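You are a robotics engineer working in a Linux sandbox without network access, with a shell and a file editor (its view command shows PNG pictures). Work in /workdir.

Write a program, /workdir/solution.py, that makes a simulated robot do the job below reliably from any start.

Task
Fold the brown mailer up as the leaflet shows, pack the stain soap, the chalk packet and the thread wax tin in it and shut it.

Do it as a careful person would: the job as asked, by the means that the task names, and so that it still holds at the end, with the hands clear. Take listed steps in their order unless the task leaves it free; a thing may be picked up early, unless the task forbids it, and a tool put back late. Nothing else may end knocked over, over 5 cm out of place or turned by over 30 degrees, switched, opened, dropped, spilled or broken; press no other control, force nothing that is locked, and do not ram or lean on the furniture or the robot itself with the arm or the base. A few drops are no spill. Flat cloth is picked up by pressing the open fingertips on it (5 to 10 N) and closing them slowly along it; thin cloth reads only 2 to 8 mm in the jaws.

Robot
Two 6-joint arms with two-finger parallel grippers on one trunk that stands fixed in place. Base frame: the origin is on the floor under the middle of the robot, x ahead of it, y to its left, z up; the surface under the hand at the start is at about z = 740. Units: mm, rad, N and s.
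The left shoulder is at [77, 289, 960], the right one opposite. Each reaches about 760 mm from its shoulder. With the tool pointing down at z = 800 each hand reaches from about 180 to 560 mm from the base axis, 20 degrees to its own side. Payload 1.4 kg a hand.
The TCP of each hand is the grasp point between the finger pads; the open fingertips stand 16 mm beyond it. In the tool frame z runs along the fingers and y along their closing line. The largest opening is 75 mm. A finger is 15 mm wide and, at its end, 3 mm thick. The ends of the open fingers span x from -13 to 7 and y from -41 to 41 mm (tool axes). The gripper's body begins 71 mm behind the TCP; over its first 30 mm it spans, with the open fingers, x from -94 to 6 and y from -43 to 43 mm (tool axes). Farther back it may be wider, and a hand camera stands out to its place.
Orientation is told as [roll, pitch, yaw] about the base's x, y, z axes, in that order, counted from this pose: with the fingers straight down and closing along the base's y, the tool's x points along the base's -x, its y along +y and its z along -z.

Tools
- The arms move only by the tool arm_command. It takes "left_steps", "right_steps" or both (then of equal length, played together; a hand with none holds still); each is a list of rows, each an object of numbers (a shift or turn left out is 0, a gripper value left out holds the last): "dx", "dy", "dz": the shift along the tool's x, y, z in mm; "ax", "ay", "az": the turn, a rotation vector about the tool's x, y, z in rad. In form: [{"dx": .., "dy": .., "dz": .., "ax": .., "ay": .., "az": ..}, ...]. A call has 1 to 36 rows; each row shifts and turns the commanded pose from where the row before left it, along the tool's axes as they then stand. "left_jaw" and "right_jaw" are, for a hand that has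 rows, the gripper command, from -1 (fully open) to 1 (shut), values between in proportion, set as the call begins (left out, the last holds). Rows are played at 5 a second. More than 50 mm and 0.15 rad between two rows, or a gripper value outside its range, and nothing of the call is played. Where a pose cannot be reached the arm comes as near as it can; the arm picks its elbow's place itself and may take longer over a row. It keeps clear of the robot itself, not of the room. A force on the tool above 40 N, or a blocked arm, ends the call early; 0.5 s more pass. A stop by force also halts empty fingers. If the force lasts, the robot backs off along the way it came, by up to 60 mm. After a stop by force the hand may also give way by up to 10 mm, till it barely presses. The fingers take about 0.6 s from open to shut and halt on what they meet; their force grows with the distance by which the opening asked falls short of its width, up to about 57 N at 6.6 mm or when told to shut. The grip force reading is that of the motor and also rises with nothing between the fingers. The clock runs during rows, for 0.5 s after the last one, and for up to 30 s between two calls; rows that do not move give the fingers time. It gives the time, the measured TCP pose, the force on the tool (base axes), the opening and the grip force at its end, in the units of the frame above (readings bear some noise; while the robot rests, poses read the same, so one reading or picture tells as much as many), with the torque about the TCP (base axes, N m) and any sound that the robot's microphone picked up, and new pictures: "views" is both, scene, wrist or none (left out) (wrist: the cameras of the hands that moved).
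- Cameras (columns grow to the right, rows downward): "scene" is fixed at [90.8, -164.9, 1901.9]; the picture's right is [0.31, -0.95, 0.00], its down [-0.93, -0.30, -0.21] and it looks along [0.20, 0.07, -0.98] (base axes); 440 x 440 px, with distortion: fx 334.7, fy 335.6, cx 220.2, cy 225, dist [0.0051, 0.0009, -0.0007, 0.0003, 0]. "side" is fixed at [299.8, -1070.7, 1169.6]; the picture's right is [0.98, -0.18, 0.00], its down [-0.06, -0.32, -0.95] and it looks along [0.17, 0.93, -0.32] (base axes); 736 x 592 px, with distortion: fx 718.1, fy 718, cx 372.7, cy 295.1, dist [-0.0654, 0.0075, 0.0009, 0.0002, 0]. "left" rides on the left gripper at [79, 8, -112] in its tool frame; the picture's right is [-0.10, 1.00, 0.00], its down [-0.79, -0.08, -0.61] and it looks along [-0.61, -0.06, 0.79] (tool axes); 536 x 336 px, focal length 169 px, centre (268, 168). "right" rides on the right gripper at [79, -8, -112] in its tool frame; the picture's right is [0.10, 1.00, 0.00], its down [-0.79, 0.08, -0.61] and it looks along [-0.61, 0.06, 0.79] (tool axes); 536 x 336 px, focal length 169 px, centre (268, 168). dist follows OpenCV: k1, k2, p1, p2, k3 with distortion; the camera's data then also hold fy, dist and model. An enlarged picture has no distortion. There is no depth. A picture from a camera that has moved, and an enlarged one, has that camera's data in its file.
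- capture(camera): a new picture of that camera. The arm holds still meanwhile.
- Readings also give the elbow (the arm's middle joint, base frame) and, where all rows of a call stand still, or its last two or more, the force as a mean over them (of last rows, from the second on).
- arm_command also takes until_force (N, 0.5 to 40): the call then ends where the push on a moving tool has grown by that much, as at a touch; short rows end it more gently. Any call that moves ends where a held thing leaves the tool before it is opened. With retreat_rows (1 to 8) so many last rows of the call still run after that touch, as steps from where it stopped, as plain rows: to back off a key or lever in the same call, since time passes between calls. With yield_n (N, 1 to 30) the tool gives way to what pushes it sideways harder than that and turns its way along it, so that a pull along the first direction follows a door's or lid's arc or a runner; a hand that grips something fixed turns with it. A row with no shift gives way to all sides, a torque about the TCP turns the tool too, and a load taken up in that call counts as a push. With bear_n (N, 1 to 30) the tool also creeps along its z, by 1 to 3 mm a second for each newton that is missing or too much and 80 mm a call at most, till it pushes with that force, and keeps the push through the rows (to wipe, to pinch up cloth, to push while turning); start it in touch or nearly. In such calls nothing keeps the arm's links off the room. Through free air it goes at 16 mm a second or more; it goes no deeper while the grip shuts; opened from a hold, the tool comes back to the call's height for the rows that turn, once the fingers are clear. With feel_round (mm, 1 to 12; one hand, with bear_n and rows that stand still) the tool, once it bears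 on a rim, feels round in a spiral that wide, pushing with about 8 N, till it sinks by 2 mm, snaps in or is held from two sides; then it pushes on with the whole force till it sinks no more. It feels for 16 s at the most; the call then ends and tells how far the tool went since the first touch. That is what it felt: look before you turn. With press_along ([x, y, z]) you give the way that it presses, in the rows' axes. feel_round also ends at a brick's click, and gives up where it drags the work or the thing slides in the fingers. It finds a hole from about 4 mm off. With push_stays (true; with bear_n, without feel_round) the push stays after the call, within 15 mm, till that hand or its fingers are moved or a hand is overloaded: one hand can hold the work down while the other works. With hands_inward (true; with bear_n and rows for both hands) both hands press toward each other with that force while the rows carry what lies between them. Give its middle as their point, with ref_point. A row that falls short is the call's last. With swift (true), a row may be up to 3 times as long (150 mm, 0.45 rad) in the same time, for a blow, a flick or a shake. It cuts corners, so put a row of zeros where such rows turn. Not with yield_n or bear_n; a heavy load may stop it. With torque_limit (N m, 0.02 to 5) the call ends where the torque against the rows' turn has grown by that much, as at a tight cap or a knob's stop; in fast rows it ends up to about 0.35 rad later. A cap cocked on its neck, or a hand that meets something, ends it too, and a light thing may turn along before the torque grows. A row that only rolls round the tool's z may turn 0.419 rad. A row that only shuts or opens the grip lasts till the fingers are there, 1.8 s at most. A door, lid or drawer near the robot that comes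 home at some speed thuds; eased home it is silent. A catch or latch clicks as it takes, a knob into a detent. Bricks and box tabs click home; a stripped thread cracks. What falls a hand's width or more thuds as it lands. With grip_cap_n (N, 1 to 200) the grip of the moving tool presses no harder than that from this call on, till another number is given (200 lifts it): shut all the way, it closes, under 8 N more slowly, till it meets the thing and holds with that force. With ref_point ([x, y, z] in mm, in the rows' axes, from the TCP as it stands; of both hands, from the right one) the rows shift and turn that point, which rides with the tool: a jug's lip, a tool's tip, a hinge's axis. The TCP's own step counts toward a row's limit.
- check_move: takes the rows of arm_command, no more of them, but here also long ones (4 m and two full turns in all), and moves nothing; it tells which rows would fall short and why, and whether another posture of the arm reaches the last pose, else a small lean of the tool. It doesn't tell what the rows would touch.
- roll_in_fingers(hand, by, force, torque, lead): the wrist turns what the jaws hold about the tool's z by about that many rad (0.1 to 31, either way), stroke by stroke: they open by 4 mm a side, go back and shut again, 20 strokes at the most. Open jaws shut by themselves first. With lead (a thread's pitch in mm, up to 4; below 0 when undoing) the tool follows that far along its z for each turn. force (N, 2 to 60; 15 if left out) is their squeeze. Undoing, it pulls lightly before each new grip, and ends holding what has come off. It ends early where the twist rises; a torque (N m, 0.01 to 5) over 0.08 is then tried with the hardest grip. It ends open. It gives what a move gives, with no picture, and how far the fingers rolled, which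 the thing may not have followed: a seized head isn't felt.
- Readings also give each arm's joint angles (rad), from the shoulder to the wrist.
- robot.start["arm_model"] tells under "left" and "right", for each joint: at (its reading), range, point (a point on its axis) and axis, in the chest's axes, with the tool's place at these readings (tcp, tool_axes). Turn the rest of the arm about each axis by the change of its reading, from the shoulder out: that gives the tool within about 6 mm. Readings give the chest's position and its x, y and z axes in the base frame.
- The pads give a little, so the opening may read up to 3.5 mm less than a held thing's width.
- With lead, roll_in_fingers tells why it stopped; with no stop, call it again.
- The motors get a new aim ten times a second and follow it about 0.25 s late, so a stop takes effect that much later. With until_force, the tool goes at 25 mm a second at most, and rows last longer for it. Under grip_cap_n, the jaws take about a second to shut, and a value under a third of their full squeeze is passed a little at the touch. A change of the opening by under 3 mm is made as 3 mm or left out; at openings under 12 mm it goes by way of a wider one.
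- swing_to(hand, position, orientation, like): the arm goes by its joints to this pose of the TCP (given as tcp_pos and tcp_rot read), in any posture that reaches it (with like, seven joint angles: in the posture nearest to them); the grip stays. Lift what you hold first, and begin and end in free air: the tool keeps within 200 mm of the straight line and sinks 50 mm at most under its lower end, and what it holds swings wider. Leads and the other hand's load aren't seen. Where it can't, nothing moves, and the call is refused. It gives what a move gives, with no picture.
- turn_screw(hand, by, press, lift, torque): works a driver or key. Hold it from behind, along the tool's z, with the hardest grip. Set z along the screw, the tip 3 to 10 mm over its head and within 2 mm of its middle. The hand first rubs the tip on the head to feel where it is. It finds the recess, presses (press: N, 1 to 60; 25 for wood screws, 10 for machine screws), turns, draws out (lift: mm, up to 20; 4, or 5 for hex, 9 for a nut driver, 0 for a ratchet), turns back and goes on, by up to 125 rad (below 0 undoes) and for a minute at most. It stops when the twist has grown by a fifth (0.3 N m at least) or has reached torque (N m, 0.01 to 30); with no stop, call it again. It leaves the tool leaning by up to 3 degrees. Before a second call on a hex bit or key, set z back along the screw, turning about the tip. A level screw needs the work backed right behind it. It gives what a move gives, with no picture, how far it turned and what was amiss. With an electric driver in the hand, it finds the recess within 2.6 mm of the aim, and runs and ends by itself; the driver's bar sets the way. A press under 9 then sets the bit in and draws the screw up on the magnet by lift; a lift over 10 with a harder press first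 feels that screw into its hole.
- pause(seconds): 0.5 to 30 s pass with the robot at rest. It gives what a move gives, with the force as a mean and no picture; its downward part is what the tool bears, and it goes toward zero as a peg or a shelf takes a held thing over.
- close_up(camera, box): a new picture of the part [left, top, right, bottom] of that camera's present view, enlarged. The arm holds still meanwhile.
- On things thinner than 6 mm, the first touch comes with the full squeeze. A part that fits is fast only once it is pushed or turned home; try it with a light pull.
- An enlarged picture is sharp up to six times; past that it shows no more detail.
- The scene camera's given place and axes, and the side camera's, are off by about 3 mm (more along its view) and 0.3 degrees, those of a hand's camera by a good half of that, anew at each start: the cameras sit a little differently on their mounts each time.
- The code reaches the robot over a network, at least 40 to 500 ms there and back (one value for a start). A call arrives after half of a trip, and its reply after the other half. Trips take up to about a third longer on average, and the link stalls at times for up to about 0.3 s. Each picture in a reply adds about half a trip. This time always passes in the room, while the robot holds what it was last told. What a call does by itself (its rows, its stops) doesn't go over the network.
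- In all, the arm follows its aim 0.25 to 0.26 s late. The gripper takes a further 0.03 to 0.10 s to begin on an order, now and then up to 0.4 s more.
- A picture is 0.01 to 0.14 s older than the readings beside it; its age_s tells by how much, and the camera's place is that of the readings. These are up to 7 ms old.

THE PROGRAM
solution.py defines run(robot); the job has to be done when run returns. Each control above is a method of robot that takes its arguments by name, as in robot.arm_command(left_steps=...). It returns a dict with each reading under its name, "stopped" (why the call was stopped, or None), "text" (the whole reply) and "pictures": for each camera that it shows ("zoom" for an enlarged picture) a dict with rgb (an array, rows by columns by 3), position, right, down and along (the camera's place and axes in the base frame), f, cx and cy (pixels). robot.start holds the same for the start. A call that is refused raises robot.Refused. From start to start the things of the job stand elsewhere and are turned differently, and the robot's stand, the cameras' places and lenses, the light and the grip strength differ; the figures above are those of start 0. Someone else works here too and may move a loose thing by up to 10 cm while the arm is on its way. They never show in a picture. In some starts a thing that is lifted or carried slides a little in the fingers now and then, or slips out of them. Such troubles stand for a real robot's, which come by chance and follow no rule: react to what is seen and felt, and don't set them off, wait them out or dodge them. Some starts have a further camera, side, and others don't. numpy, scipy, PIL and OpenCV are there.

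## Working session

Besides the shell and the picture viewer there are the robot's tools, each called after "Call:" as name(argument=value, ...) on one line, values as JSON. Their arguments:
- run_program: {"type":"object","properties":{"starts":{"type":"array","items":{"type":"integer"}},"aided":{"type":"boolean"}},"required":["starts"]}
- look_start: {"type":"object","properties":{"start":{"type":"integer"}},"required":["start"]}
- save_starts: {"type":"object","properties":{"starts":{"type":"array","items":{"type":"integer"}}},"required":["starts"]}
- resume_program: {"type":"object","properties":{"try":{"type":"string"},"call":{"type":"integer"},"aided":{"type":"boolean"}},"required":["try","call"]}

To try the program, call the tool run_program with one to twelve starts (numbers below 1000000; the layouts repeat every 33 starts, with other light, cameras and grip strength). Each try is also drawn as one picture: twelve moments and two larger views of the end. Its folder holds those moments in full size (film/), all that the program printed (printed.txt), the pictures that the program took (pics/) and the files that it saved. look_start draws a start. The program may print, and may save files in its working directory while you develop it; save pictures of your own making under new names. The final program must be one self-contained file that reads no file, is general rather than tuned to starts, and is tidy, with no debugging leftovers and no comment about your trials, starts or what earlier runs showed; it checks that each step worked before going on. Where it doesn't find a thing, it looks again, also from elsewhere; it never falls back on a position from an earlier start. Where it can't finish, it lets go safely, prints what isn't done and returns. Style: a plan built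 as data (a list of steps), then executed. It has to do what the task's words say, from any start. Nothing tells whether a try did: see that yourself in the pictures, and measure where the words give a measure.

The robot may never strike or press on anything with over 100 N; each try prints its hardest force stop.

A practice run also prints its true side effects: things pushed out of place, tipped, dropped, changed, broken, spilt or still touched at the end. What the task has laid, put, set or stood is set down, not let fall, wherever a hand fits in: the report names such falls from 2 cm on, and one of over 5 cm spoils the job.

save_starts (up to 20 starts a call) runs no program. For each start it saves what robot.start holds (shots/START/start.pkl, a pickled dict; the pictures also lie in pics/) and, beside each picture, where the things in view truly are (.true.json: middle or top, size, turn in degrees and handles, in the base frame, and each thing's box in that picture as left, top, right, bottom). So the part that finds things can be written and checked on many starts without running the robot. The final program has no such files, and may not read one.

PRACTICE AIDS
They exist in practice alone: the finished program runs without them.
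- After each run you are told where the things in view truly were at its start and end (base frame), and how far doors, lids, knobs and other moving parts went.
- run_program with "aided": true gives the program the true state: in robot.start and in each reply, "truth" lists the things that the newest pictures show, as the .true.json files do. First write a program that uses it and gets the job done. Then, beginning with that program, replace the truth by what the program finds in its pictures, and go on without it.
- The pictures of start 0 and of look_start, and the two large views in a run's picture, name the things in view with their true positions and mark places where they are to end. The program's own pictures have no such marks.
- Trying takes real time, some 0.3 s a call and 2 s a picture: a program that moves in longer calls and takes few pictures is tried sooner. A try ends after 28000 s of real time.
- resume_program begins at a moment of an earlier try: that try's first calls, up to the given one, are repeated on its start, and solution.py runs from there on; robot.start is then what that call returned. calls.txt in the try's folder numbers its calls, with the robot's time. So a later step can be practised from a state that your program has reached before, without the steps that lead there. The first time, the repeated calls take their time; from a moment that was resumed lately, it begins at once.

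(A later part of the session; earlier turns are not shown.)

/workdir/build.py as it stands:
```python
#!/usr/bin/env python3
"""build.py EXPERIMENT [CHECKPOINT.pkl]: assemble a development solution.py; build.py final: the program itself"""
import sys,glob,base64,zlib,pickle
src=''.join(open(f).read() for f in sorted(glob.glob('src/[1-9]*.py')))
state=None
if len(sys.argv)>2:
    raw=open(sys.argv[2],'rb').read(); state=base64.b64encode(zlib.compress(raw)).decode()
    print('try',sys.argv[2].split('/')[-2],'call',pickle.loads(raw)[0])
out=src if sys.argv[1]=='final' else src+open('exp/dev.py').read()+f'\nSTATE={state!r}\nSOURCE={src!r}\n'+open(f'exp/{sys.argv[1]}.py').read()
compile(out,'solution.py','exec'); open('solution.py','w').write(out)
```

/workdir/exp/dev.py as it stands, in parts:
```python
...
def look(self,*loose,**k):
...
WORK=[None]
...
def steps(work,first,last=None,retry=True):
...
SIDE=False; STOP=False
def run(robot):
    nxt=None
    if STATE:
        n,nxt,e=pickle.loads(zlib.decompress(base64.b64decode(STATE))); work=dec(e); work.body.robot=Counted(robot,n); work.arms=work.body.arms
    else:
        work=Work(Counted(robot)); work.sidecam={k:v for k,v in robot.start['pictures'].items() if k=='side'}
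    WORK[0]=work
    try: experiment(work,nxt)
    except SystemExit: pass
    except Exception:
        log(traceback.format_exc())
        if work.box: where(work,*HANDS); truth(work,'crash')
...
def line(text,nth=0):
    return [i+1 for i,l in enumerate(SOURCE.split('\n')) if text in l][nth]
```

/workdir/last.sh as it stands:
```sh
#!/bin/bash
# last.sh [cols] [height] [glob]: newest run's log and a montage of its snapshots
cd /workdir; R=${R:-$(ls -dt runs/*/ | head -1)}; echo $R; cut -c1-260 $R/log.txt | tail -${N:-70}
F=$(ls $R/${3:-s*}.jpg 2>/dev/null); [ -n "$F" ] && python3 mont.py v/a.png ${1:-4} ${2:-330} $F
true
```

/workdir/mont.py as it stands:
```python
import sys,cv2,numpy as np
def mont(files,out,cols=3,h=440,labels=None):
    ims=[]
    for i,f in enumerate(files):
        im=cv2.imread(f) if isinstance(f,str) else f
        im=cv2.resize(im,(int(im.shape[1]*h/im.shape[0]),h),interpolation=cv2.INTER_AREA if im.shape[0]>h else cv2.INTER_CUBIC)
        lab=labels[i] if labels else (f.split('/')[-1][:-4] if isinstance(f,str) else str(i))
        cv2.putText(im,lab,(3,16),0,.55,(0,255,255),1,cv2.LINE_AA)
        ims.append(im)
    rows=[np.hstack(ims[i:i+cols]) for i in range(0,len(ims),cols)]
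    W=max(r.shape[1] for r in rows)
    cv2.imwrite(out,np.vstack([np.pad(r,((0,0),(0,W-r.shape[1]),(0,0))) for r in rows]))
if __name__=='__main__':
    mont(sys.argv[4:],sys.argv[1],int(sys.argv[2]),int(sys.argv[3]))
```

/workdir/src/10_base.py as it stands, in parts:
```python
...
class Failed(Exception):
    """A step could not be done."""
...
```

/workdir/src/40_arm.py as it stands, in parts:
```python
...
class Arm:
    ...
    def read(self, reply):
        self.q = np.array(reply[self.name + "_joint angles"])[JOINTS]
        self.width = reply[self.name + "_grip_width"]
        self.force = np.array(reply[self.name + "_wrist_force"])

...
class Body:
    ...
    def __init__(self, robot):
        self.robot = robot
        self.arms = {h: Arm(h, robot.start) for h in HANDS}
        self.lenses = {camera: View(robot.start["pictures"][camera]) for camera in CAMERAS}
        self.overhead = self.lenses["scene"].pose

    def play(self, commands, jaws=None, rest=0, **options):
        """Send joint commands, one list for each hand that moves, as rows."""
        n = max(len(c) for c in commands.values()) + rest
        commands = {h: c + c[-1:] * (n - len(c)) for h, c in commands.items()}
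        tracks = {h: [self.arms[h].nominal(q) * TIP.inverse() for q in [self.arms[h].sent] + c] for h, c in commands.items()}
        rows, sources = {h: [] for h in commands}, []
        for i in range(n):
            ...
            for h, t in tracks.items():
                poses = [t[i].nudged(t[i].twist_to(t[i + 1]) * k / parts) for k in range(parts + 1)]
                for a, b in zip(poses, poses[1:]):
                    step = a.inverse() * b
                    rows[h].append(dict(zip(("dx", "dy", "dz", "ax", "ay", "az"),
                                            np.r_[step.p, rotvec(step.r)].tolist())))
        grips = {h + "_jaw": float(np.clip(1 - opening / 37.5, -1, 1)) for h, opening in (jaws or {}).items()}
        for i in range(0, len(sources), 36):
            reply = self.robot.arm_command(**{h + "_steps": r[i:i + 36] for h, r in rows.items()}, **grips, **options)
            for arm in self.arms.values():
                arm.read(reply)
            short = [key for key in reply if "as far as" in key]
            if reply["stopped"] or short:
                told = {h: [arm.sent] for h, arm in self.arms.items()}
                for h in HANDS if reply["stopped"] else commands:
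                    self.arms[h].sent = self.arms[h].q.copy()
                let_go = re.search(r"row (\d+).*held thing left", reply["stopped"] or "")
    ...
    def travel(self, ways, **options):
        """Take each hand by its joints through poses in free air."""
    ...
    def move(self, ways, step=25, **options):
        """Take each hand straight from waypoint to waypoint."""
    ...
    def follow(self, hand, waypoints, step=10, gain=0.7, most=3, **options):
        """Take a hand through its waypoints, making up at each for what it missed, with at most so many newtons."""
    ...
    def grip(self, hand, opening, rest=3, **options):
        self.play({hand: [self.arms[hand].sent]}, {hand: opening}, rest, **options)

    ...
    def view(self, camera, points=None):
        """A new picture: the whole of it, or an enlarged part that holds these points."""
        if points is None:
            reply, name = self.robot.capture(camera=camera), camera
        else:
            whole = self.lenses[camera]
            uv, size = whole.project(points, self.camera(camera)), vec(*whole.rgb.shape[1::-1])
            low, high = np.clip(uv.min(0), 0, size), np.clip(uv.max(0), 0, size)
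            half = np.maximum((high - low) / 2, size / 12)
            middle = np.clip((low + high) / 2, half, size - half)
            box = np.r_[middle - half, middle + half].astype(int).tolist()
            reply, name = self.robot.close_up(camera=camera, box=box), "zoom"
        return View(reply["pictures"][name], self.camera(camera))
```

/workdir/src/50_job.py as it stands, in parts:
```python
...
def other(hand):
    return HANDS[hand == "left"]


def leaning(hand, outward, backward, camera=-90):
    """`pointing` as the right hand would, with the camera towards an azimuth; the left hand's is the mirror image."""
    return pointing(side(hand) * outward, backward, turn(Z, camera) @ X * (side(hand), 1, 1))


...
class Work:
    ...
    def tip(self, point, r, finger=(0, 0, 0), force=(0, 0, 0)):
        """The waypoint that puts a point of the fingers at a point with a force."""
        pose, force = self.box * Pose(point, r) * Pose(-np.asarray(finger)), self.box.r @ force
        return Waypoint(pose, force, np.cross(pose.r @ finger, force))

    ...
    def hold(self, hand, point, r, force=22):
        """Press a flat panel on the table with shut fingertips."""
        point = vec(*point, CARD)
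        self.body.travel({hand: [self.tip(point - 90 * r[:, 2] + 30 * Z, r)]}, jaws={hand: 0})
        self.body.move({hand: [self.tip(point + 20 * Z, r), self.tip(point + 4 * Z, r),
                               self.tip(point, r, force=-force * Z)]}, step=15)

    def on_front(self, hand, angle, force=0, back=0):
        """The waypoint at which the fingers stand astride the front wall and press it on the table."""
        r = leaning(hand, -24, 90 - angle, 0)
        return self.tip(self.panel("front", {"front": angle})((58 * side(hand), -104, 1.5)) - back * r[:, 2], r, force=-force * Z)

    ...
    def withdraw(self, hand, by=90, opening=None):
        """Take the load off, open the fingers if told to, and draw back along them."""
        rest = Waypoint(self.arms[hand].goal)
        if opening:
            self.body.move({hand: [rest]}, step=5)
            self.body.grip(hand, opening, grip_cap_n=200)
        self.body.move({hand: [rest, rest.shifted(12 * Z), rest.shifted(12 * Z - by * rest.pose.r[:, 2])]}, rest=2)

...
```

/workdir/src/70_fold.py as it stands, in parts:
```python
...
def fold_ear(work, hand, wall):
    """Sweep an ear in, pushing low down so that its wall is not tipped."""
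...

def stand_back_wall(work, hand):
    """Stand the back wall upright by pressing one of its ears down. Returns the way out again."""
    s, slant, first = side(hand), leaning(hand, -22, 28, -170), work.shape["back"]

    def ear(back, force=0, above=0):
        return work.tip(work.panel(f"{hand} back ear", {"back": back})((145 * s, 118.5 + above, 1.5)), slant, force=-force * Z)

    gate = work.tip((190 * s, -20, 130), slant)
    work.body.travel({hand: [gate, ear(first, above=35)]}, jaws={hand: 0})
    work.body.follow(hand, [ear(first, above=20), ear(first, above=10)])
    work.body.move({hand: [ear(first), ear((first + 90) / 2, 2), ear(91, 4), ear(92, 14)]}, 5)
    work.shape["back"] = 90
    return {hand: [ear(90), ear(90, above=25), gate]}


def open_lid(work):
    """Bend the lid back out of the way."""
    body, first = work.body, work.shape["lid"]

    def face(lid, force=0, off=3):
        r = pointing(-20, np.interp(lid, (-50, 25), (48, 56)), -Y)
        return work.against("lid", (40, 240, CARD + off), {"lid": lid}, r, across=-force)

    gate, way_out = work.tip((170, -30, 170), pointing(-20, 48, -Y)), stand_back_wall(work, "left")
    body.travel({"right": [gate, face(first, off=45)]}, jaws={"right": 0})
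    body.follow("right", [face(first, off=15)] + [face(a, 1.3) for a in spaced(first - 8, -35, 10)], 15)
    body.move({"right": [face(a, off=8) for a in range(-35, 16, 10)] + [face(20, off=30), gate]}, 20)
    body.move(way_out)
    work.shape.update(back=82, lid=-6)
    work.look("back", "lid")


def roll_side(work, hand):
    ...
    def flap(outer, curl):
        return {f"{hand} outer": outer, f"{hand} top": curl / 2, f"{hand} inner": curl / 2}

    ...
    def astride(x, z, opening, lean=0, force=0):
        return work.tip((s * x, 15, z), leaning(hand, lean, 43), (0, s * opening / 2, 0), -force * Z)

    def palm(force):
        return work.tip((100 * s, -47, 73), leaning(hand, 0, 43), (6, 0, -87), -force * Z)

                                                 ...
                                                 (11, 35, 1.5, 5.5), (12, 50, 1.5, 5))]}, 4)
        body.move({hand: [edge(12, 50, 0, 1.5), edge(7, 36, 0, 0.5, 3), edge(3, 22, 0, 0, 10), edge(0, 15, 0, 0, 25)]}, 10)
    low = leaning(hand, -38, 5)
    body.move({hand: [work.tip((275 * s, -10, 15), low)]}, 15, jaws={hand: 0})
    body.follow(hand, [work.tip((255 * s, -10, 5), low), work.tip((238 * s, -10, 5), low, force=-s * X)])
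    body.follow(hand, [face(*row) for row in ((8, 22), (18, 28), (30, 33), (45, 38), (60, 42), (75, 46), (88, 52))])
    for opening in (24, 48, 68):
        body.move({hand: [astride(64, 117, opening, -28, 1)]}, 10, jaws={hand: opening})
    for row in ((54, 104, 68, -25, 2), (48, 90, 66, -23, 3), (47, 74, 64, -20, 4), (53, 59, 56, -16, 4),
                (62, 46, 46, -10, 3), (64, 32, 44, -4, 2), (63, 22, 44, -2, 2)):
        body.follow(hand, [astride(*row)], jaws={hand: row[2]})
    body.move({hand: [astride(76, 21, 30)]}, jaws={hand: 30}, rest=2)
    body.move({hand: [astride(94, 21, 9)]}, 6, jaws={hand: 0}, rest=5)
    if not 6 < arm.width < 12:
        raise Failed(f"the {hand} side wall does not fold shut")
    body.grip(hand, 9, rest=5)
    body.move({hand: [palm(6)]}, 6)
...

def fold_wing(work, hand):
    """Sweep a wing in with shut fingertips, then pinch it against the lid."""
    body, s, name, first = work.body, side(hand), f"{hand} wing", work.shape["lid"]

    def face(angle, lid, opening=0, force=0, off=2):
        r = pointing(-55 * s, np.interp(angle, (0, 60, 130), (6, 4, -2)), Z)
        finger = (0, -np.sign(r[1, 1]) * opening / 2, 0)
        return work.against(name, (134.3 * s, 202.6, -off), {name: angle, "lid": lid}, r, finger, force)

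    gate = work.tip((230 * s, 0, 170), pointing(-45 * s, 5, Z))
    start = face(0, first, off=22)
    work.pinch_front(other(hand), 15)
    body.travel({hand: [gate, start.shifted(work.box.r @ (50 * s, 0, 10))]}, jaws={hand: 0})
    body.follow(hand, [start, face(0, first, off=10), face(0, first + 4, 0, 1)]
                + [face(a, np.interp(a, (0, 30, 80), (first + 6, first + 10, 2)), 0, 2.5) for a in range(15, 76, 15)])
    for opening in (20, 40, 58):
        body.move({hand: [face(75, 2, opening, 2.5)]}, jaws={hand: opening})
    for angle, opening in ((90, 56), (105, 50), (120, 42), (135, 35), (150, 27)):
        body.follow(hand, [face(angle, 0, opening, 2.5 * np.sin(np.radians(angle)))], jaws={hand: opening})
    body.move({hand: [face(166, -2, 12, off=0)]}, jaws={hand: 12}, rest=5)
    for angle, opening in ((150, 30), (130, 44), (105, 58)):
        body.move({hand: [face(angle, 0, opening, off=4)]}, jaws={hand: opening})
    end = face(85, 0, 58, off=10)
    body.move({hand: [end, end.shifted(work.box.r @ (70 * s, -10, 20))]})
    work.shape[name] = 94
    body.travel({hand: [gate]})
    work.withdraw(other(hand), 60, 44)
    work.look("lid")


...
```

View /workdir/v/a.png

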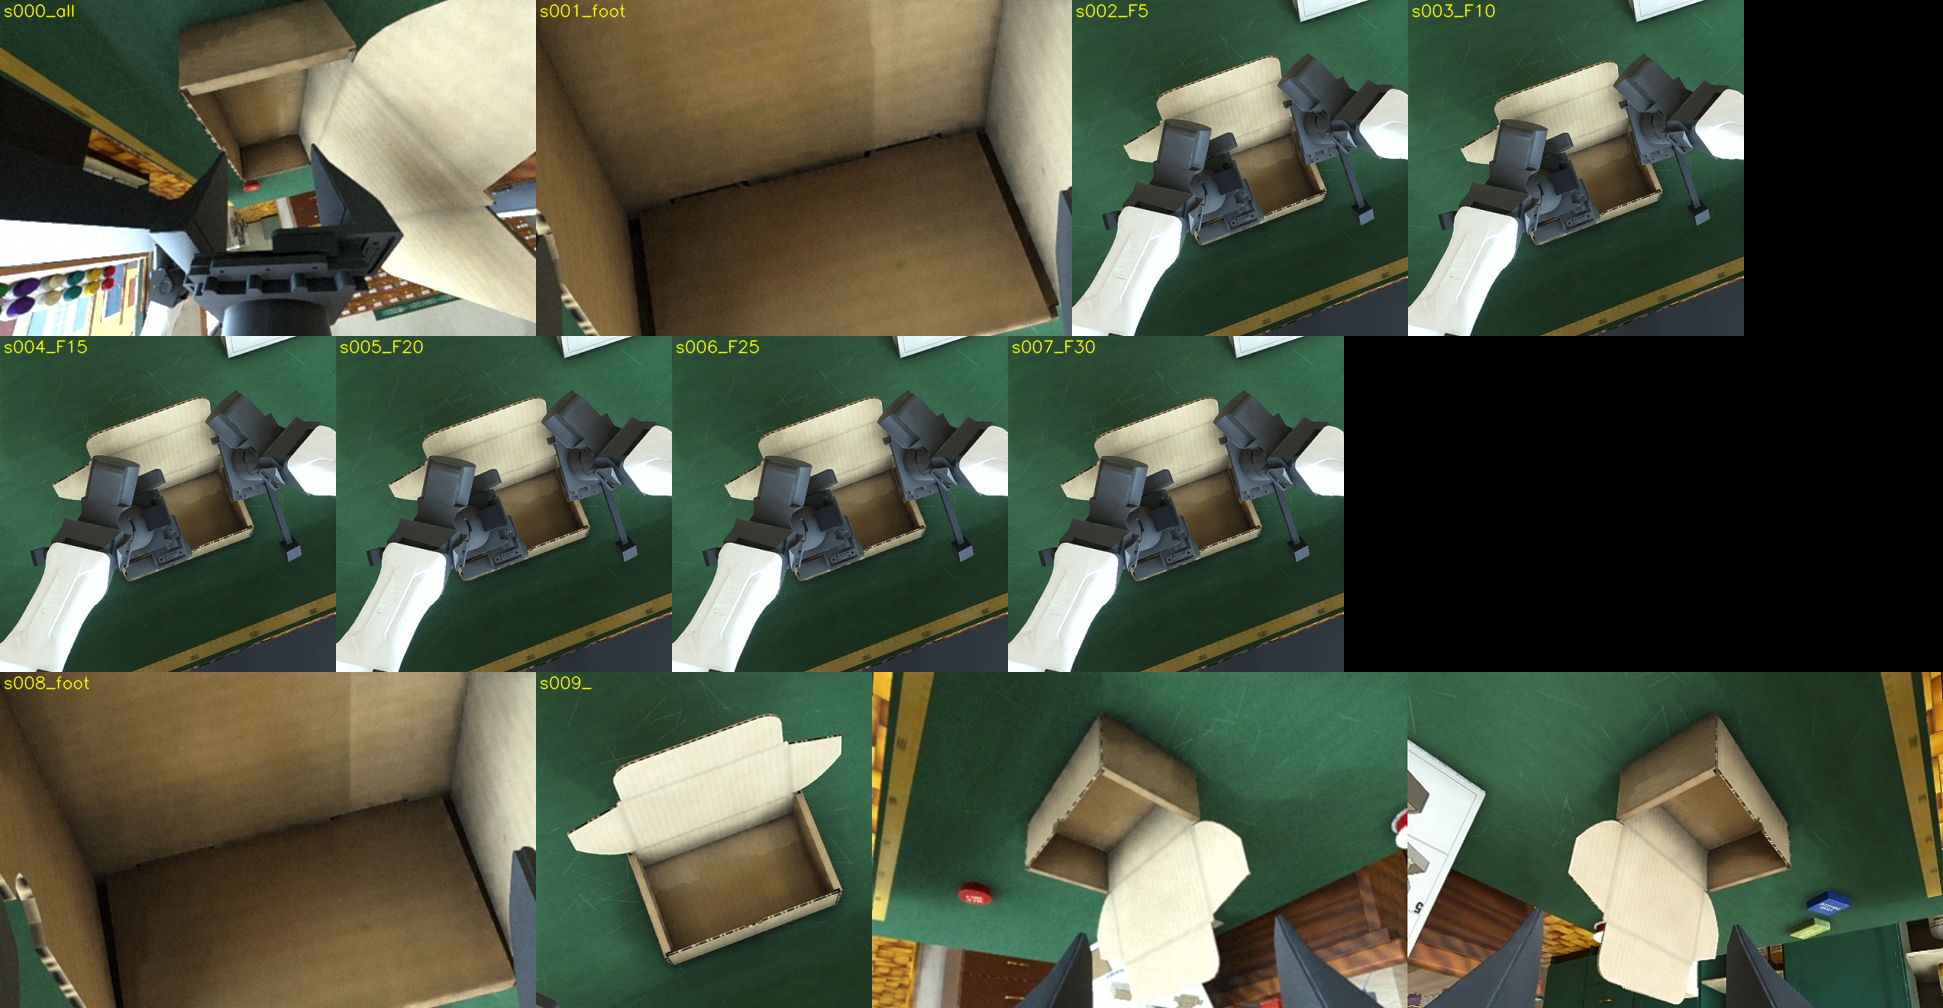

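```bash
cd /workdir; cat > exp/t1.py <<'E'
FEED=True; STOP=True; SIDE=True
TRACE=lambda f,l,n: 4 if f=='fold_ear' and n<260 and WORK[0].shape['right back ear']==0 else 0
def experiment(work,nxt):
    s=1; hand='right'
    work.hold('left', (-155 * s, -10), leaning(hand, 31, 7, -60))
    work.body.travel({hand: [work.tip((260 * s, -20, 120), leaning(hand, -40, 0))]}, jaws={hand: 0})
    fold_ear(work,hand,'back')
E
python3 build.py t1 runs/059_start14/ck_fold_ears_r.pkl
```

```text
try 059_start14 call 162
```

Call:
resume_program(try="059_start14", call=162, aided=true)

```text
start 14: the program ran to its end; ended at 505 s after 63 calls; force stops 0; side effects: order box left side is still touched; picture: runs/067_start14/film.png
truly, at the start (base frame, mm): brown mailer middle [464.0, -52.0, 741.0], turned 4.0 degrees; stain soap middle [251.0, 278.0, 749.0], turned -108.0 degrees; brown mailer inside top [464.0, -48.0, 743.0], turned 4.0 degrees; chalk packet middle [346.0, 364.0, 748.0], turned -63.0 degrees; thread wax tin middle [315.0, -324.0, 748.0], turned 17.0 degrees; brown mailer left lid wing middle [334.0, 131.0, 741.0], turned to 0.0 degrees (shut 90.0, open 0.0); brown mailer left front ear middle [343.0, -154.0, 741.0], turned to -0.0 degrees (shut 90.0, open 0.0); brown mailer left back ear middle [331.0, 35.0, 741.0], turned to 0.0 degrees (shut 90.0, open 0.0); brown mailer left wall top middle [288.0, -63.0, 741.0], turned to 0.0 degrees (shut 90.0, open 0.0); brown mailer left outer wall middle [326.0, -60.0, 741.0], turned to 0.0 degrees (shut 90.0, open 0.0); brown mailer left inner wall middle [251.0, -65.0, 741.0], turned to 0.0 degrees (shut 90.0, open 0.0); brown mailer lid middle [452.0, 138.0, 741.0], turned to -0.0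 degrees (shut 90.0, open 0.0); brown mailer tuck flap middle [446.0, 229.0, 741.0], turned to -0.0 degrees (shut 90.0, open 0.0); brown mailer back wall middle [458.0, 44.0, 741.0], turned to -0.0 degrees (shut 90.0, open 0.0); brown mailer front wall middle [470.0, -147.0, 741.0], turned to 0.0 degrees (shut 90.0, open 0.0); brown mailer right lid wing middle [570.0, 146.0, 741.0], turned to 0.0 degrees (shut 90.0, open 0.0)
truly, at the end (base frame, mm): brown mailer middle [385.0, 1.0, 741.0], turned -90.0 degrees; stain soap middle [410.0, 466.0, 749.0], turned -154.0 degrees; brown mailer inside top [389.0, 1.0, 743.0], turned -90.0 degrees; chalk packet middle [346.0, 364.0, 748.0], turned -63.0 degrees; thread wax tin middle [315.0, -324.0, 748.0], turned 17.0 degrees; brown mailer left wall top middle [386.0, 177.0, 741.0], turned to 1.4 degrees (shut 90.0, open 0.0); brown mailer left outer wall middle [386.0, 139.0, 741.0], turned to -0.1 degrees (shut 90.0, open 0.0); brown mailer left inner wall middle [386.0, 214.0, 742.0], turned to -0.0 degrees (shut 90.0, open 0.0); brown mailer right wall top middle [385.0, -175.0, 742.0], turned to -0.4 degrees (shut 90.0, open 0.0); brown mailer right outer wall middle [385.0, -137.0, 742.0], turned to 0.1 degrees (shut 90.0, open 0.0); brown mailer right inner wall middle [385.0, -212.0, 742.0], turned to 0.4 degrees (shut 90.0, open 0.0); brown mailer left front ear middle [315.0, 129.0, 773.0], turned to -0.9 degrees (shut 90.0, open 0.0); brown mailer right back ear middle [429.0, -101.0, 781.0], turned to 85.4 degrees (shut 90.0, open 0.0); brown mailer right front ear middle [314.0, -126.0, 773.0], turned to -0.9 degrees (shut 90.0, open 0.0); brown mailer left back ear middle [457.0, 128.0, 773.0], turned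 to -0.7 degrees (shut 90.0, open 0.0); brown mailer right lid wing middle [456.0, -117.0, 867.0], turned to 0.1 degrees (shut 90.0, open 0.0)
truly, parts that move: brown mailer left lid wing turns from 90 (shut) to 0 (open) degrees: 0 at the start, 0 to 0.2 on the way, 0.1 at the end; brown mailer left front ear turns from 90 (shut) to 0 (open) degrees: -0 at the start, -14.2 to 0.2 on the way, -0.9 at the end; brown mailer left back ear turns from 90 (shut) to 0 (open) degrees: 0 at the start, -0.8 to 0.1 on the way, -0.7 at the end; brown mailer left wall top turns from 90 (shut) to 0 (open) degrees: 0 at the start, 0 to 1.4 on the way, 1.4 at the end; brown mailer left outer wall turns from 90 (shut) to 0 (open) degrees: 0 at the start, -0.1 to 0.1 on the way, -0.1 at the end; brown mailer left inner wall turns from 90 (shut) to 0 (open) degrees: 0 at the start, 0 to 0 on the way, -0 at the end; brown mailer lid turns from 90 (shut) to 0 (open) degrees: -0 at the start, -0 to 48.8 on the way, 27 at the end; brown mailer tuck flap turns from 90 (shut) to 0 (open) degrees: -0 at the start, -0.1 to 6.5 on the way, 1.3 at the end
```

```bash
cd /workdir; N=90 ./last.sh 6 250 's*[13579]_*'
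```

```text
runs/067_start14/
    166 fold_ear:1354 r tip [194.7  81.2  34.5] miss [ 0.7 -2.3 -5.2] read [ 0.9  5.9 -1.2] felt [ 0.9 -0.1  2.1] w 0.0
[168] fold_ear1354: front=76 back=84(88) | box 385 1 -90 tilt 0 err -0.9 0.1 0.5
    169 fold_ear:1355 r tip [146.7  83.9  14.4] miss [ 2.7  0.4 -0.4] read [-0.2 -0.4 -2. ] felt [-0.3  0.6  0.2] w 0.0
[171] fold_ear1355: front=76 back=84(88) | box 385 1 -90 tilt 0 err -0.9 0.1 0.5
    172 fold_ear:1355 r tip [146.8  71.7   8.6] miss [ 2.8 -4.8 -6.3] read [-1.7 -6.3  4.3] felt [-0.8  0.5 -0. ] w 0.0
[174] fold_ear1355: front=76 back=84(88) | box 385 1 -90 tilt 0 err -0.9 0.1 0.5
    175 fold_ear:1355 r tip [142.6  70.1  16.9] miss [-1.4  0.7  1.6] read [-0.9 -5.9  2.2] felt [0.1 0.5 0.7] w 0.0
[177] fold_ear1355: front=76 back=84(88) | box 385 1 -90 tilt 0 err -0.9 0.1 0.5
    178 fold_ear:1355 r tip [140.2  56.5  16.5] miss [-4.3 -3.6  0.9] read [-1.1 -6.   2.8] felt [ 0.4 -0.2  1.3] w 0.0
[180] fold_ear1355: front=76 back=84(88) Rbe=14(0) | box 385 1 -90 tilt 0 err -0.9 0.1 0.5
    181 fold_ear:1355 r tip [140.   51.8  17.3] miss [-3.6 -0.7  1.4] read [-1.5 -6.   3. ] felt [ 0.8 -0.5  1. ] w 0.0
[183] fold_ear1355: front=76 back=84(88) Rbe=22(0) | box 385 1 -90 tilt 0 err -0.9 0.1 0.5
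    184 fold_ear:1355 r tip [139.6  42.7  17.7] miss [-1.8 -2.6  1.6] read [-1.9 -6.1  2.4] felt [0.2 0.  0.6] w 0.0
[186] fold_ear1355: front=76 back=84(88) Rbe=32(0) | box 385 1 -90 tilt 0 err -0.9 0.1 0.5
    187 fold_ear:1355 r tip [140.   36.2  15.5] miss [ 2.1 -2.2 -0.9] read [-2.1 -5.   2.7] felt [-0.3  0.3  0.3] w 0.0
[189] fold_ear1355: front=76 back=84(88) Rbe=38(0) | box 385 1 -90 tilt 0 err -0.9 0.1 0.5
    190 fold_ear:1355 r tip [136.6  30.8  16.2] miss [ 3.3 -1.5 -0.4] read [-1.8 -3.5  3.4] felt [-2.5  0.9 -1.1] w 0.0
[192] fold_ear1355: front=76 back=84(88) Rbe=46(0) | box 385 1 -90 tilt 0 err -0.9 0.1 0.5
    193 fold_ear:1355 r tip [127.1  22.6  15.2] miss [-0.6 -4.4 -1.5] read [-1.6 -3.6  3.2] felt [-1.3  0.9  0.1] w 0.0
[195] fold_ear1355: front=76 back=84(88) Rbe=61(0) | box 385 1 -90 tilt 0 err -0.9 0.1 0.5
    196 fold_ear:1355 r tip [120.9  20.8  16.4] miss [-0.4 -2.  -0.5] read [-1.6 -2.5  3.3] felt [-1.8  1.4 -0. ] w 0.0
[198] fold_ear1355: front=76 back=84(88) Rbe=68(0) | box 385 1 -90 tilt 0 err -0.9 0.1 0.5
    199 fold_ear:1355 r tip [113.9  18.   16.6] miss [-0.4 -1.7 -0.4] read [-1.1 -2.4  3.4] felt [-1.8  1.4 -0.1] w 0.0
[201] fold_ear1355: front=76 back=84(88) Rbe=80(0) | box 385 1 -90 tilt 0 err -0.9 0.1 0.5
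    202 fold_ear:1355 r tip [106.5  23.3  19.6] miss [-0.4  5.4  2.6] read [-2.7 -3.1  3. ] felt [-0.8  0.2  0.6] w 0.0
[204] fold_ear1355: front=76 back=84(88) Rbe=90(0) | box 385 1 -90 tilt 0 err -0.9 0.1 0.5
    205 fold_ear:1355 r tip [99.1 21.  20.9] miss [-0.1  3.6  3.8] read [-2.8  0.  -1.8] felt [-1.6  0.9 -0.2] w 0.0
[207] fold_ear1355: front=76 back=84(88) Rbe=100(0) | box 385 1 -90 tilt 0 err -0.9 0.1 0.5
    208 fold_ear:1355 r tip [90.5 19.3 20.5] miss [-1.   1.1  3.5] read [-1.5 -1.3 -4.1] felt [-0.4  0.6  0.9] w 0.0
[210] fold_ear1355: front=76 back=85 Rbe=110(0) | box 385 1 -90 tilt 0 err -0.9 0.1 0.5
    211 fold_ear:1355 r tip [84.7 21.  17.8] miss [0.5 0.7 0.8] read [-1.9 -0.5 -3. ] felt [-1.4  1.4 -0.1] w 0.0
[213] fold_ear1355: front=76 back=84(88) Rbe=118(0) | box 385 1 -90 tilt 0 err -0.9 0.1 0.5
    214 fold_ear:1355 r tip [76.8 25.4 18.7] miss [-0.5  1.8  1.8] read [-1.5  0.3 -3.4] felt [-0.4  0.9  0.5] w 0.0
[216] fold_ear1355: front=76 back=83(88) Rbe=129(0) | box 385 1 -90 tilt 0 err -0.9 0.1 0.5
    217 fold_ear:1355 r tip [71.9 30.5 16.4] miss [ 0.8  2.4 -0.3] read [-2.4  2.7 -2.8] felt [-0.1  0.6  0.9] w 0.0
[219] fold_ear1355: front=76 back=81(88) Rbe=138(0) | box 385 1 -90 tilt 0 err -0.9 0.1 0.5
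    220 fold_ear:1355 r tip [65.8 38.9 20.4] miss [0.2 5.4 3.9] read [-2.7  4.4 -3.6] felt [-0.5  0.9  0.2] w 0.0
[222] fold_ear1355: front=76 back=78(88) Rbe=153(0) | box 385 1 -90 tilt 0 err -0.9 0.1 0.5
    223 fold_ear:1358 r tip [164.5   7.7  45.9] miss [-3.1  0.8 -2.9] read [ 0.2 -3.6  4. ] felt [ 2.6 -2.1  2. ] w 0.0
[225] fold_ear1358: front=76 back=72(88) Rbe=85(0) | box 385 1 -90 tilt 0 err -0.9 0.1 0.5
```

View /workdir/v/a.png

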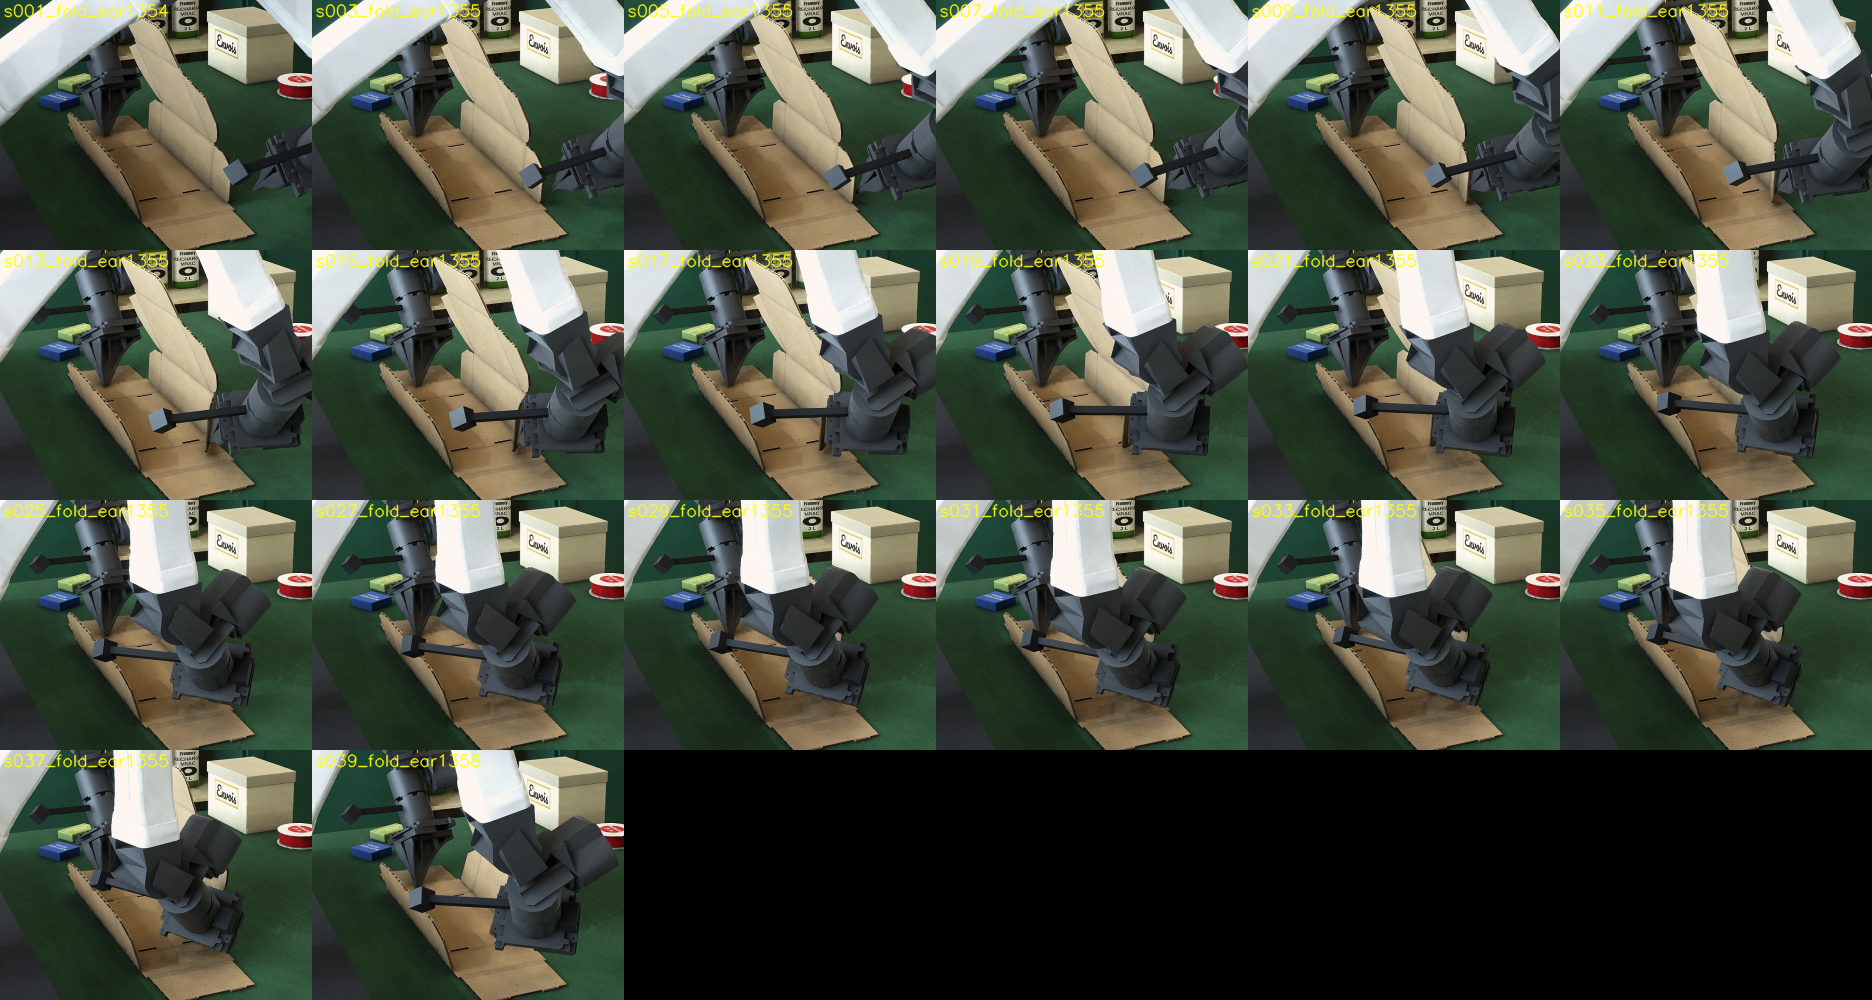

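```bash
cd /workdir; python3 - <<'E'
p='src/70_fold.py'; s=open(p).read()
old=s[s.index("    for row in ((54, 104, 68, -25, 2)"):s.index("def fold_wing")]
new='''    for row in ((54, 104, 68, -25, 2), (48, 90, 66, -23, 3), (47, 74, 64, -20, 4), (53, 59, 56, -16, 4)):
        body.follow(hand, [astride(*row)], jaws={hand: row[2]})
    if work.shape["back"] < 87:
        body.move({other(hand): [work.on_front(other(hand), 92, 10)]})
        work.withdraw(other(hand), 60, 44)
        stand_back_wall(work, other(hand), 6)
    body.clicks = 0
    for row in ((62, 46, 46, -10, 3), (64, 34, 44, -4, 2), (66, 27, 41, -2, 2)):
        body.follow(hand, [astride(*row)], jaws={hand: row[2]})
    body.move({hand: [astride(78, 25, 28)]}, jaws={hand: 28}, rest=2)
    body.move({hand: [astride(94, 23, 9)]}, 6, jaws={hand: 0}, rest=5)
    if not 6 < arm.width < 12:
        raise Failed(f"the {hand} side wall does not fold shut")
    body.grip(hand, 9, rest=5)
    for force in (6, 14, 22, 26):
        body.move({hand: [palm(force)]}, 6, rest=2)
        if np.linalg.norm(arm.force) > 28:
            break
    work.withdraw(hand, 80, 44)
    work.withdraw(other(hand), 60, 44 * (work.arms[other(hand)].width > 0.8))
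    work.shape.update(flap(90, 180), **{f"{hand} front ear": 90, f"{hand} back ear": 90}, front=89, back=89)
    work.look("lid")


'''
s=s.replace(old,new)
s=s.replace("def stand_back_wall(work, hand):","def stand_back_wall(work, hand, force):").replace("ear(92, 14)]}, 5)","ear(92, force)]}, 5)").replace('stand_back_wall(work, "left")','stand_back_wall(work, "left", 14)')
open(p,'w').write(s)
p='src/40_arm.py'; s=open(p).read()
s=s.replace('''        self.overhead = self.lenses["scene"].pose
''','''        self.overhead = self.lenses["scene"].pose
        self.clicks = 0

    def call(self, control, **arguments):
        reply = getattr(self.robot, control)(**arguments)
        self.clicks += str(reply.get("heard")).count("click")
        return reply
''')
s=s.replace("reply = self.robot.arm_command(**{h","reply = self.call(\"arm_command\", **{h").replace("self.robot.capture(camera=camera)","self.call(\"capture\", camera=camera)").replace("self.robot.close_up(camera=camera, box=box)","self.call(\"close_up\", camera=camera, box=box)")
open(p,'w').write(s)
s=open('exp/dev.py').read()
s=s.replace("work.arms=work.body.arms\n","work.arms=work.body.arms\n        work.body.__dict__.setdefault('clicks',0)\n")
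open('exp/dev.py','w').write(s)
E
cat > exp/t1.py <<'E'
FEED=True; STOP=True; SIDE=True
L=line('body.clicks = 0')-6; E_=line('ear((first + 90) / 2')
TRACE=lambda f,l,n: 2 if (f=='roll_side' and l>=L) or (f=='stand_back_wall' and l==E_) else 0
def experiment(work,nxt):
    steps(work,nxt,'roll_side_l')
E
python3 build.py t1 runs/059_start14/ck_roll_side_r.pkl
```

```text
try 059_start14 call 281
```

Call:
resume_program(try="059_start14", call=281, aided=true)

```text
start 14: the program ran to its end; ended at 774 s after 80 calls; force stops 0; side effects: order box right inner is still touched; picture: runs/068_start14/film.png
truly, at the start (base frame, mm): brown mailer middle [464.0, -52.0, 741.0], turned 4.0 degrees; stain soap middle [251.0, 278.0, 749.0], turned -108.0 degrees; brown mailer inside top [464.0, -48.0, 743.0], turned 4.0 degrees; chalk packet middle [346.0, 364.0, 748.0], turned -63.0 degrees; thread wax tin middle [315.0, -324.0, 748.0], turned 17.0 degrees; brown mailer left lid wing middle [334.0, 131.0, 741.0], turned to 0.0 degrees (shut 90.0, open 0.0); brown mailer left front ear middle [343.0, -154.0, 741.0], turned to -0.0 degrees (shut 90.0, open 0.0); brown mailer left back ear middle [331.0, 35.0, 741.0], turned to 0.0 degrees (shut 90.0, open 0.0); brown mailer left wall top middle [288.0, -63.0, 741.0], turned to 0.0 degrees (shut 90.0, open 0.0); brown mailer left outer wall middle [326.0, -60.0, 741.0], turned to 0.0 degrees (shut 90.0, open 0.0); brown mailer left inner wall middle [251.0, -65.0, 741.0], turned to 0.0 degrees (shut 90.0, open 0.0); brown mailer lid middle [452.0, 138.0, 741.0], turned to -0.0 degrees (shut 90.0, open 0.0); brown mailer tuck flap middle [446.0, 229.0, 741.0], turned to -0.0 degrees (shut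 90.0, open 0.0); brown mailer back wall middle [458.0, 44.0, 741.0], turned to -0.0 degrees (shut 90.0, open 0.0); brown mailer front wall middle [470.0, -147.0, 741.0], turned to 0.0 degrees (shut 90.0, open 0.0); brown mailer right lid wing middle [570.0, 146.0, 741.0], turned to 0.0 degrees (shut 90.0, open 0.0)
truly, at the end (base frame, mm): brown mailer middle [415.0, 23.0, 741.0], turned -93.0 degrees; stain soap middle [410.0, 466.0, 749.0], turned -154.0 degrees; brown mailer inside top [419.0, 22.0, 743.0], turned -93.0 degrees; chalk packet middle [346.0, 364.0, 748.0], turned -63.0 degrees; thread wax tin middle [315.0, -324.0, 748.0], turned 17.0 degrees; brown mailer right front ear middle [372.0, -59.0, 775.0], turned to 125.4 degrees (shut 90.0, open 0.0); brown mailer right inner wall middle [411.0, -61.0, 808.0], turned to 57.9 degrees (shut 90.0, open 0.0); brown mailer right wall top middle [409.0, -96.0, 811.0], turned to 55.7 degrees (shut 90.0, open 0.0); brown mailer right outer wall middle [410.0, -90.0, 775.0], turned to 74.8 degrees (shut 90.0, open 0.0); brown mailer front wall middle [354.0, 25.0, 776.0], turned to 89.8 degrees (shut 90.0, open 0.0); brown mailer right back ear middle [454.0, -58.0, 774.0], turned to 138.9 degrees (shut 90.0, open 0.0); brown mailer right lid wing middle [475.0, -98.0, 871.0], turned to 0.0 degrees (shut 90.0, open 0.0); brown mailer back wall middle [476.0, 20.0, 776.0], turned to 91.8 degrees (shut 90.0, open 0.0); brown mailer lid middle [481.0, 19.0, 870.0], turned to -7.9 degrees (shut 90.0, open 0.0); brown mailer left front ear middle [386.0, 129.0, 775.0], turned to 80.5 degrees (shut 90.0, open 0.0); brown mailer tuck flap middle [491.0, 19.0, 960.0], turned to -0.8 degrees (shut 90.0, open 0.0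)
truly, parts that move: brown mailer left lid wing turns from 90 (shut) to 0 (open) degrees: 0 at the start, 0 to 0.1 on the way, 0 at the end; brown mailer left front ear turns from 90 (shut) to 0 (open) degrees: -0 at the start, -0 to 80.9 on the way, 80.5 at the end; brown mailer left back ear turns from 90 (shut) to 0 (open) degrees: 0 at the start, 0 to 86.9 on the way, 79.7 at the end; brown mailer left wall top turns from 90 (shut) to 0 (open) degrees: 0 at the start, 0 to 1 on the way, 0.8 at the end; brown mailer left outer wall turns from 90 (shut) to 0 (open) degrees: 0 at the start, 0 to 0.5 on the way, 0.3 at the end; brown mailer left inner wall turns from 90 (shut) to 0 (open) degrees: 0 at the start, 0 to 0 on the way, -0 at the end; brown mailer lid turns from 90 (shut) to 0 (open) degrees: -0 at the start, -9.9 to -0 on the way, -7.9 at the end; brown mailer tuck flap turns from 90 (shut) to 0 (open) degrees: -0 at the start, -0.9 to -0 on the way, -0.8 at the end
Trouble at 'roll the left side wall in': the front wall is not between the fingers.
```

```bash
cd /workdir; R=$(ls -dt runs/*/ | head -1); sed -e 's/([0-9-]*)//g' -e 's/| box/|/' -e 's/tilt.*//' -e 's/ felt.*w / w /' $R/log.txt | cut -c1-170
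```

```text
    308 roll_side:1447 r tip [84.8 21.5 94.6] miss [-0.   6.5  4.9] read [-2.   2.9 -3.8] w 68.0
[309] roll_side1447: front=86 back=76 Lfe=81 Rfe=90 Lbe=79 Rbe=94 Router=90 Rtop=46 Rinner=12 | 390 1 -90 
    310 roll_side:1447 r tip [79.1 20.9 79.2] miss [0.7 5.9 2.1] read [-3.5  1.2 -3.2] w 65.2
[311] roll_side1447: front=86 back=76 Lfe=81 Rfe=89 Lbe=79 Rbe=95 Router=89 Rtop=63 Rinner=14 | 390 1 -90 
    312 roll_side:1447 r tip [76.5 17.  63.5] miss [-0.6  2.   0.5] read [-1.5  1.3 -3. ] w 65.2
[313] roll_side1447: front=86 back=76 Lfe=81 Rfe=89 Lbe=79 Rbe=95 Router=89 Rtop=62 Rinner=36 | 390 1 -90 
    314 roll_side:1447 r tip [82.6 14.7 49.5] miss [ 2.7 -0.3 -1.8] read [-1.7  2.  -3.3] w 56.3
[315] roll_side1447: front=86 back=76 Lfe=81 Rfe=90 Lbe=79 Rbe=95 Router=90 Rtop=52 Rinner=66 | 390 1 -90 
    316 roll_side:1449 l tip [-57.5 -58.9  42.5] miss [ 0.5  1.2 -1.5] read [ 2.5  3.5 -9.2] w 2.3
[317] roll_side1449: front=91 back=77 Lfe=81 Rfe=90 Lbe=79 Rbe=95 Router=90 Rtop=52 Rinner=67 | 390 1 -90 
    324 stand_back_wall:1390 l tip [-107.3   14.7   58.2] miss [-1.1 -0.3  1.2] read [  2.1   0.7 -10.7] w 0.0
[325] stand_back_wall1390: front=86 back=92 Lfe=81 Rfe=90 Lbe=79 Rbe=90 Router=89 Rtop=56 Rinner=66 | 390 1 -90 
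    326 roll_side:1454 r tip [84.2 10.8 40. ] miss [-0.4 -4.2 -2. ] read [-2.2  1.8 -3.7] w 45.7
[327] roll_side1454: front=86 back=90 Lfe=81 Rfe=89 Lbe=80 Rbe=90 Router=88 Rtop=63 Rinner=74 | 389 2 -90 
    328 roll_side:1454 r tip [82.  12.  32.7] miss [-3.9 -3.   0.3] read [-3.9  2.8 -3.2] w 42.7
[329] roll_side1454: front=88 back=91 Lfe=81 Rfe=89 Lbe=80 Rbe=90 Router=88 Rtop=64 Rinner=79 | 390 2 -90 
    330 roll_side:1454 r tip [83.7 14.5 26.2] miss [-2.7 -0.5 -0.1] read [-2.2  2.3 -4.1] w 39.8
[331] roll_side1454: front=86 back=91 Lfe=81 Rfe=89 Lbe=81 Rbe=90 Router=88 Rtop=65 Rinner=85 | 390 2 -90 
    332 roll_side:1455 r tip [87.2 14.7 26.6] miss [-4.8 -0.3  1.6] read [-2.8  2.  -1.8] w 27.9
[333] roll_side1455: front=86 back=91 Lfe=81 Rfe=89 Lbe=82 Rbe=90 Router=89 Rtop=66 Rinner=94 | 390 3 -90 
    334 roll_side:1456 r tip [94.5 16.9 25.8] miss [-4.   1.9  2.8] read [ 3.4 -0.2 -4.2] w 8.3
[335] roll_side1456: front=86 back=92 Lfe=81 Rfe=90 Lbe=86 Rbe=90 Router=90 Rtop=67 Rinner=113 | 391 6 -90 
    336 roll_side:1459 r tip [93.2 16.7 25.9] miss [-5.3  1.7  2.9] read [ 0.3 -0.1  0.6] w 9.2
[337] roll_side1459: front=86 back=92 Lfe=81 Rfe=90 Lbe=86 Rbe=90 Router=90 Rtop=65 Rinner=114 | 391 6 -90 
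    338 roll_side:1461 r tip [93.5 17.9 22.4] miss [-6.5  1.2  9. ] read [  0.2   4.2 -14.8] w 9.2
[339] roll_side1461: front=86 back=91 Lfe=81 Rfe=90 Lbe=86 Rbe=90 Router=90 Rtop=67 Rinner=113 | 391 6 -90 
    340 roll_side:1461 r tip [92.9 18.8 22.9] miss [-7.1  2.1  9.5] read [  1.2   2.8 -21.6] w 9.2
[341] roll_side1461: front=86 back=91 Lfe=81 Rfe=90 Lbe=86 Rbe=90 Router=90 Rtop=68 Rinner=112 | 391 6 -90 
    342 roll_side:1461 r tip [95.3 15.7 18.2] miss [-4.7 -1.1  4.8] read [  1.8   1.6 -26.3] w 9.2
[343] roll_side1461: front=86 back=91 Lfe=81 Rfe=90 Lbe=86 Rbe=90 Router=90 Rtop=70 Rinner=110 | 392 6 -90 
    344 roll_side:1461 r tip [95.5 15.8 18. ] miss [-4.5 -0.9  4.6] read [  0.7   3.5 -29.8] w 9.4
[345] roll_side1461: front=86 back=91 Lfe=81 Rfe=90 Lbe=86 Rbe=90 Router=90 Rtop=70 Rinner=110 | 392 6 -90 
[354] roll_side_r: front=86 back=80 Lfe=81 Rfe=83 Lbe=80 Rbe=80 Router=51 Rtop=40 Rinner=67 | 390 5 -91 
[359] TROUBLE in roll_side_l : <run_path>.Failed: the front wall is not between the fingers @ ['roll_side:1433', 'pinch_front:923']
     l tip [-283.6 -113.   303.7] miss [0.7 0.  3.7] read [-2.  -0.2  1.2] w 74.5
     r tip [ 18.4 -35.7  74.9] miss [-39.6  28.   31. ] read [ -2.3   3.5 -17.7] w 0.0
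[361] trouble: front=90 back=92 Lfe=80 Rfe=125 Rbe=139 Router=75 Rtop=56 Rinner=58 lid=-8 tuck=-1 | 415 23 -93 
```

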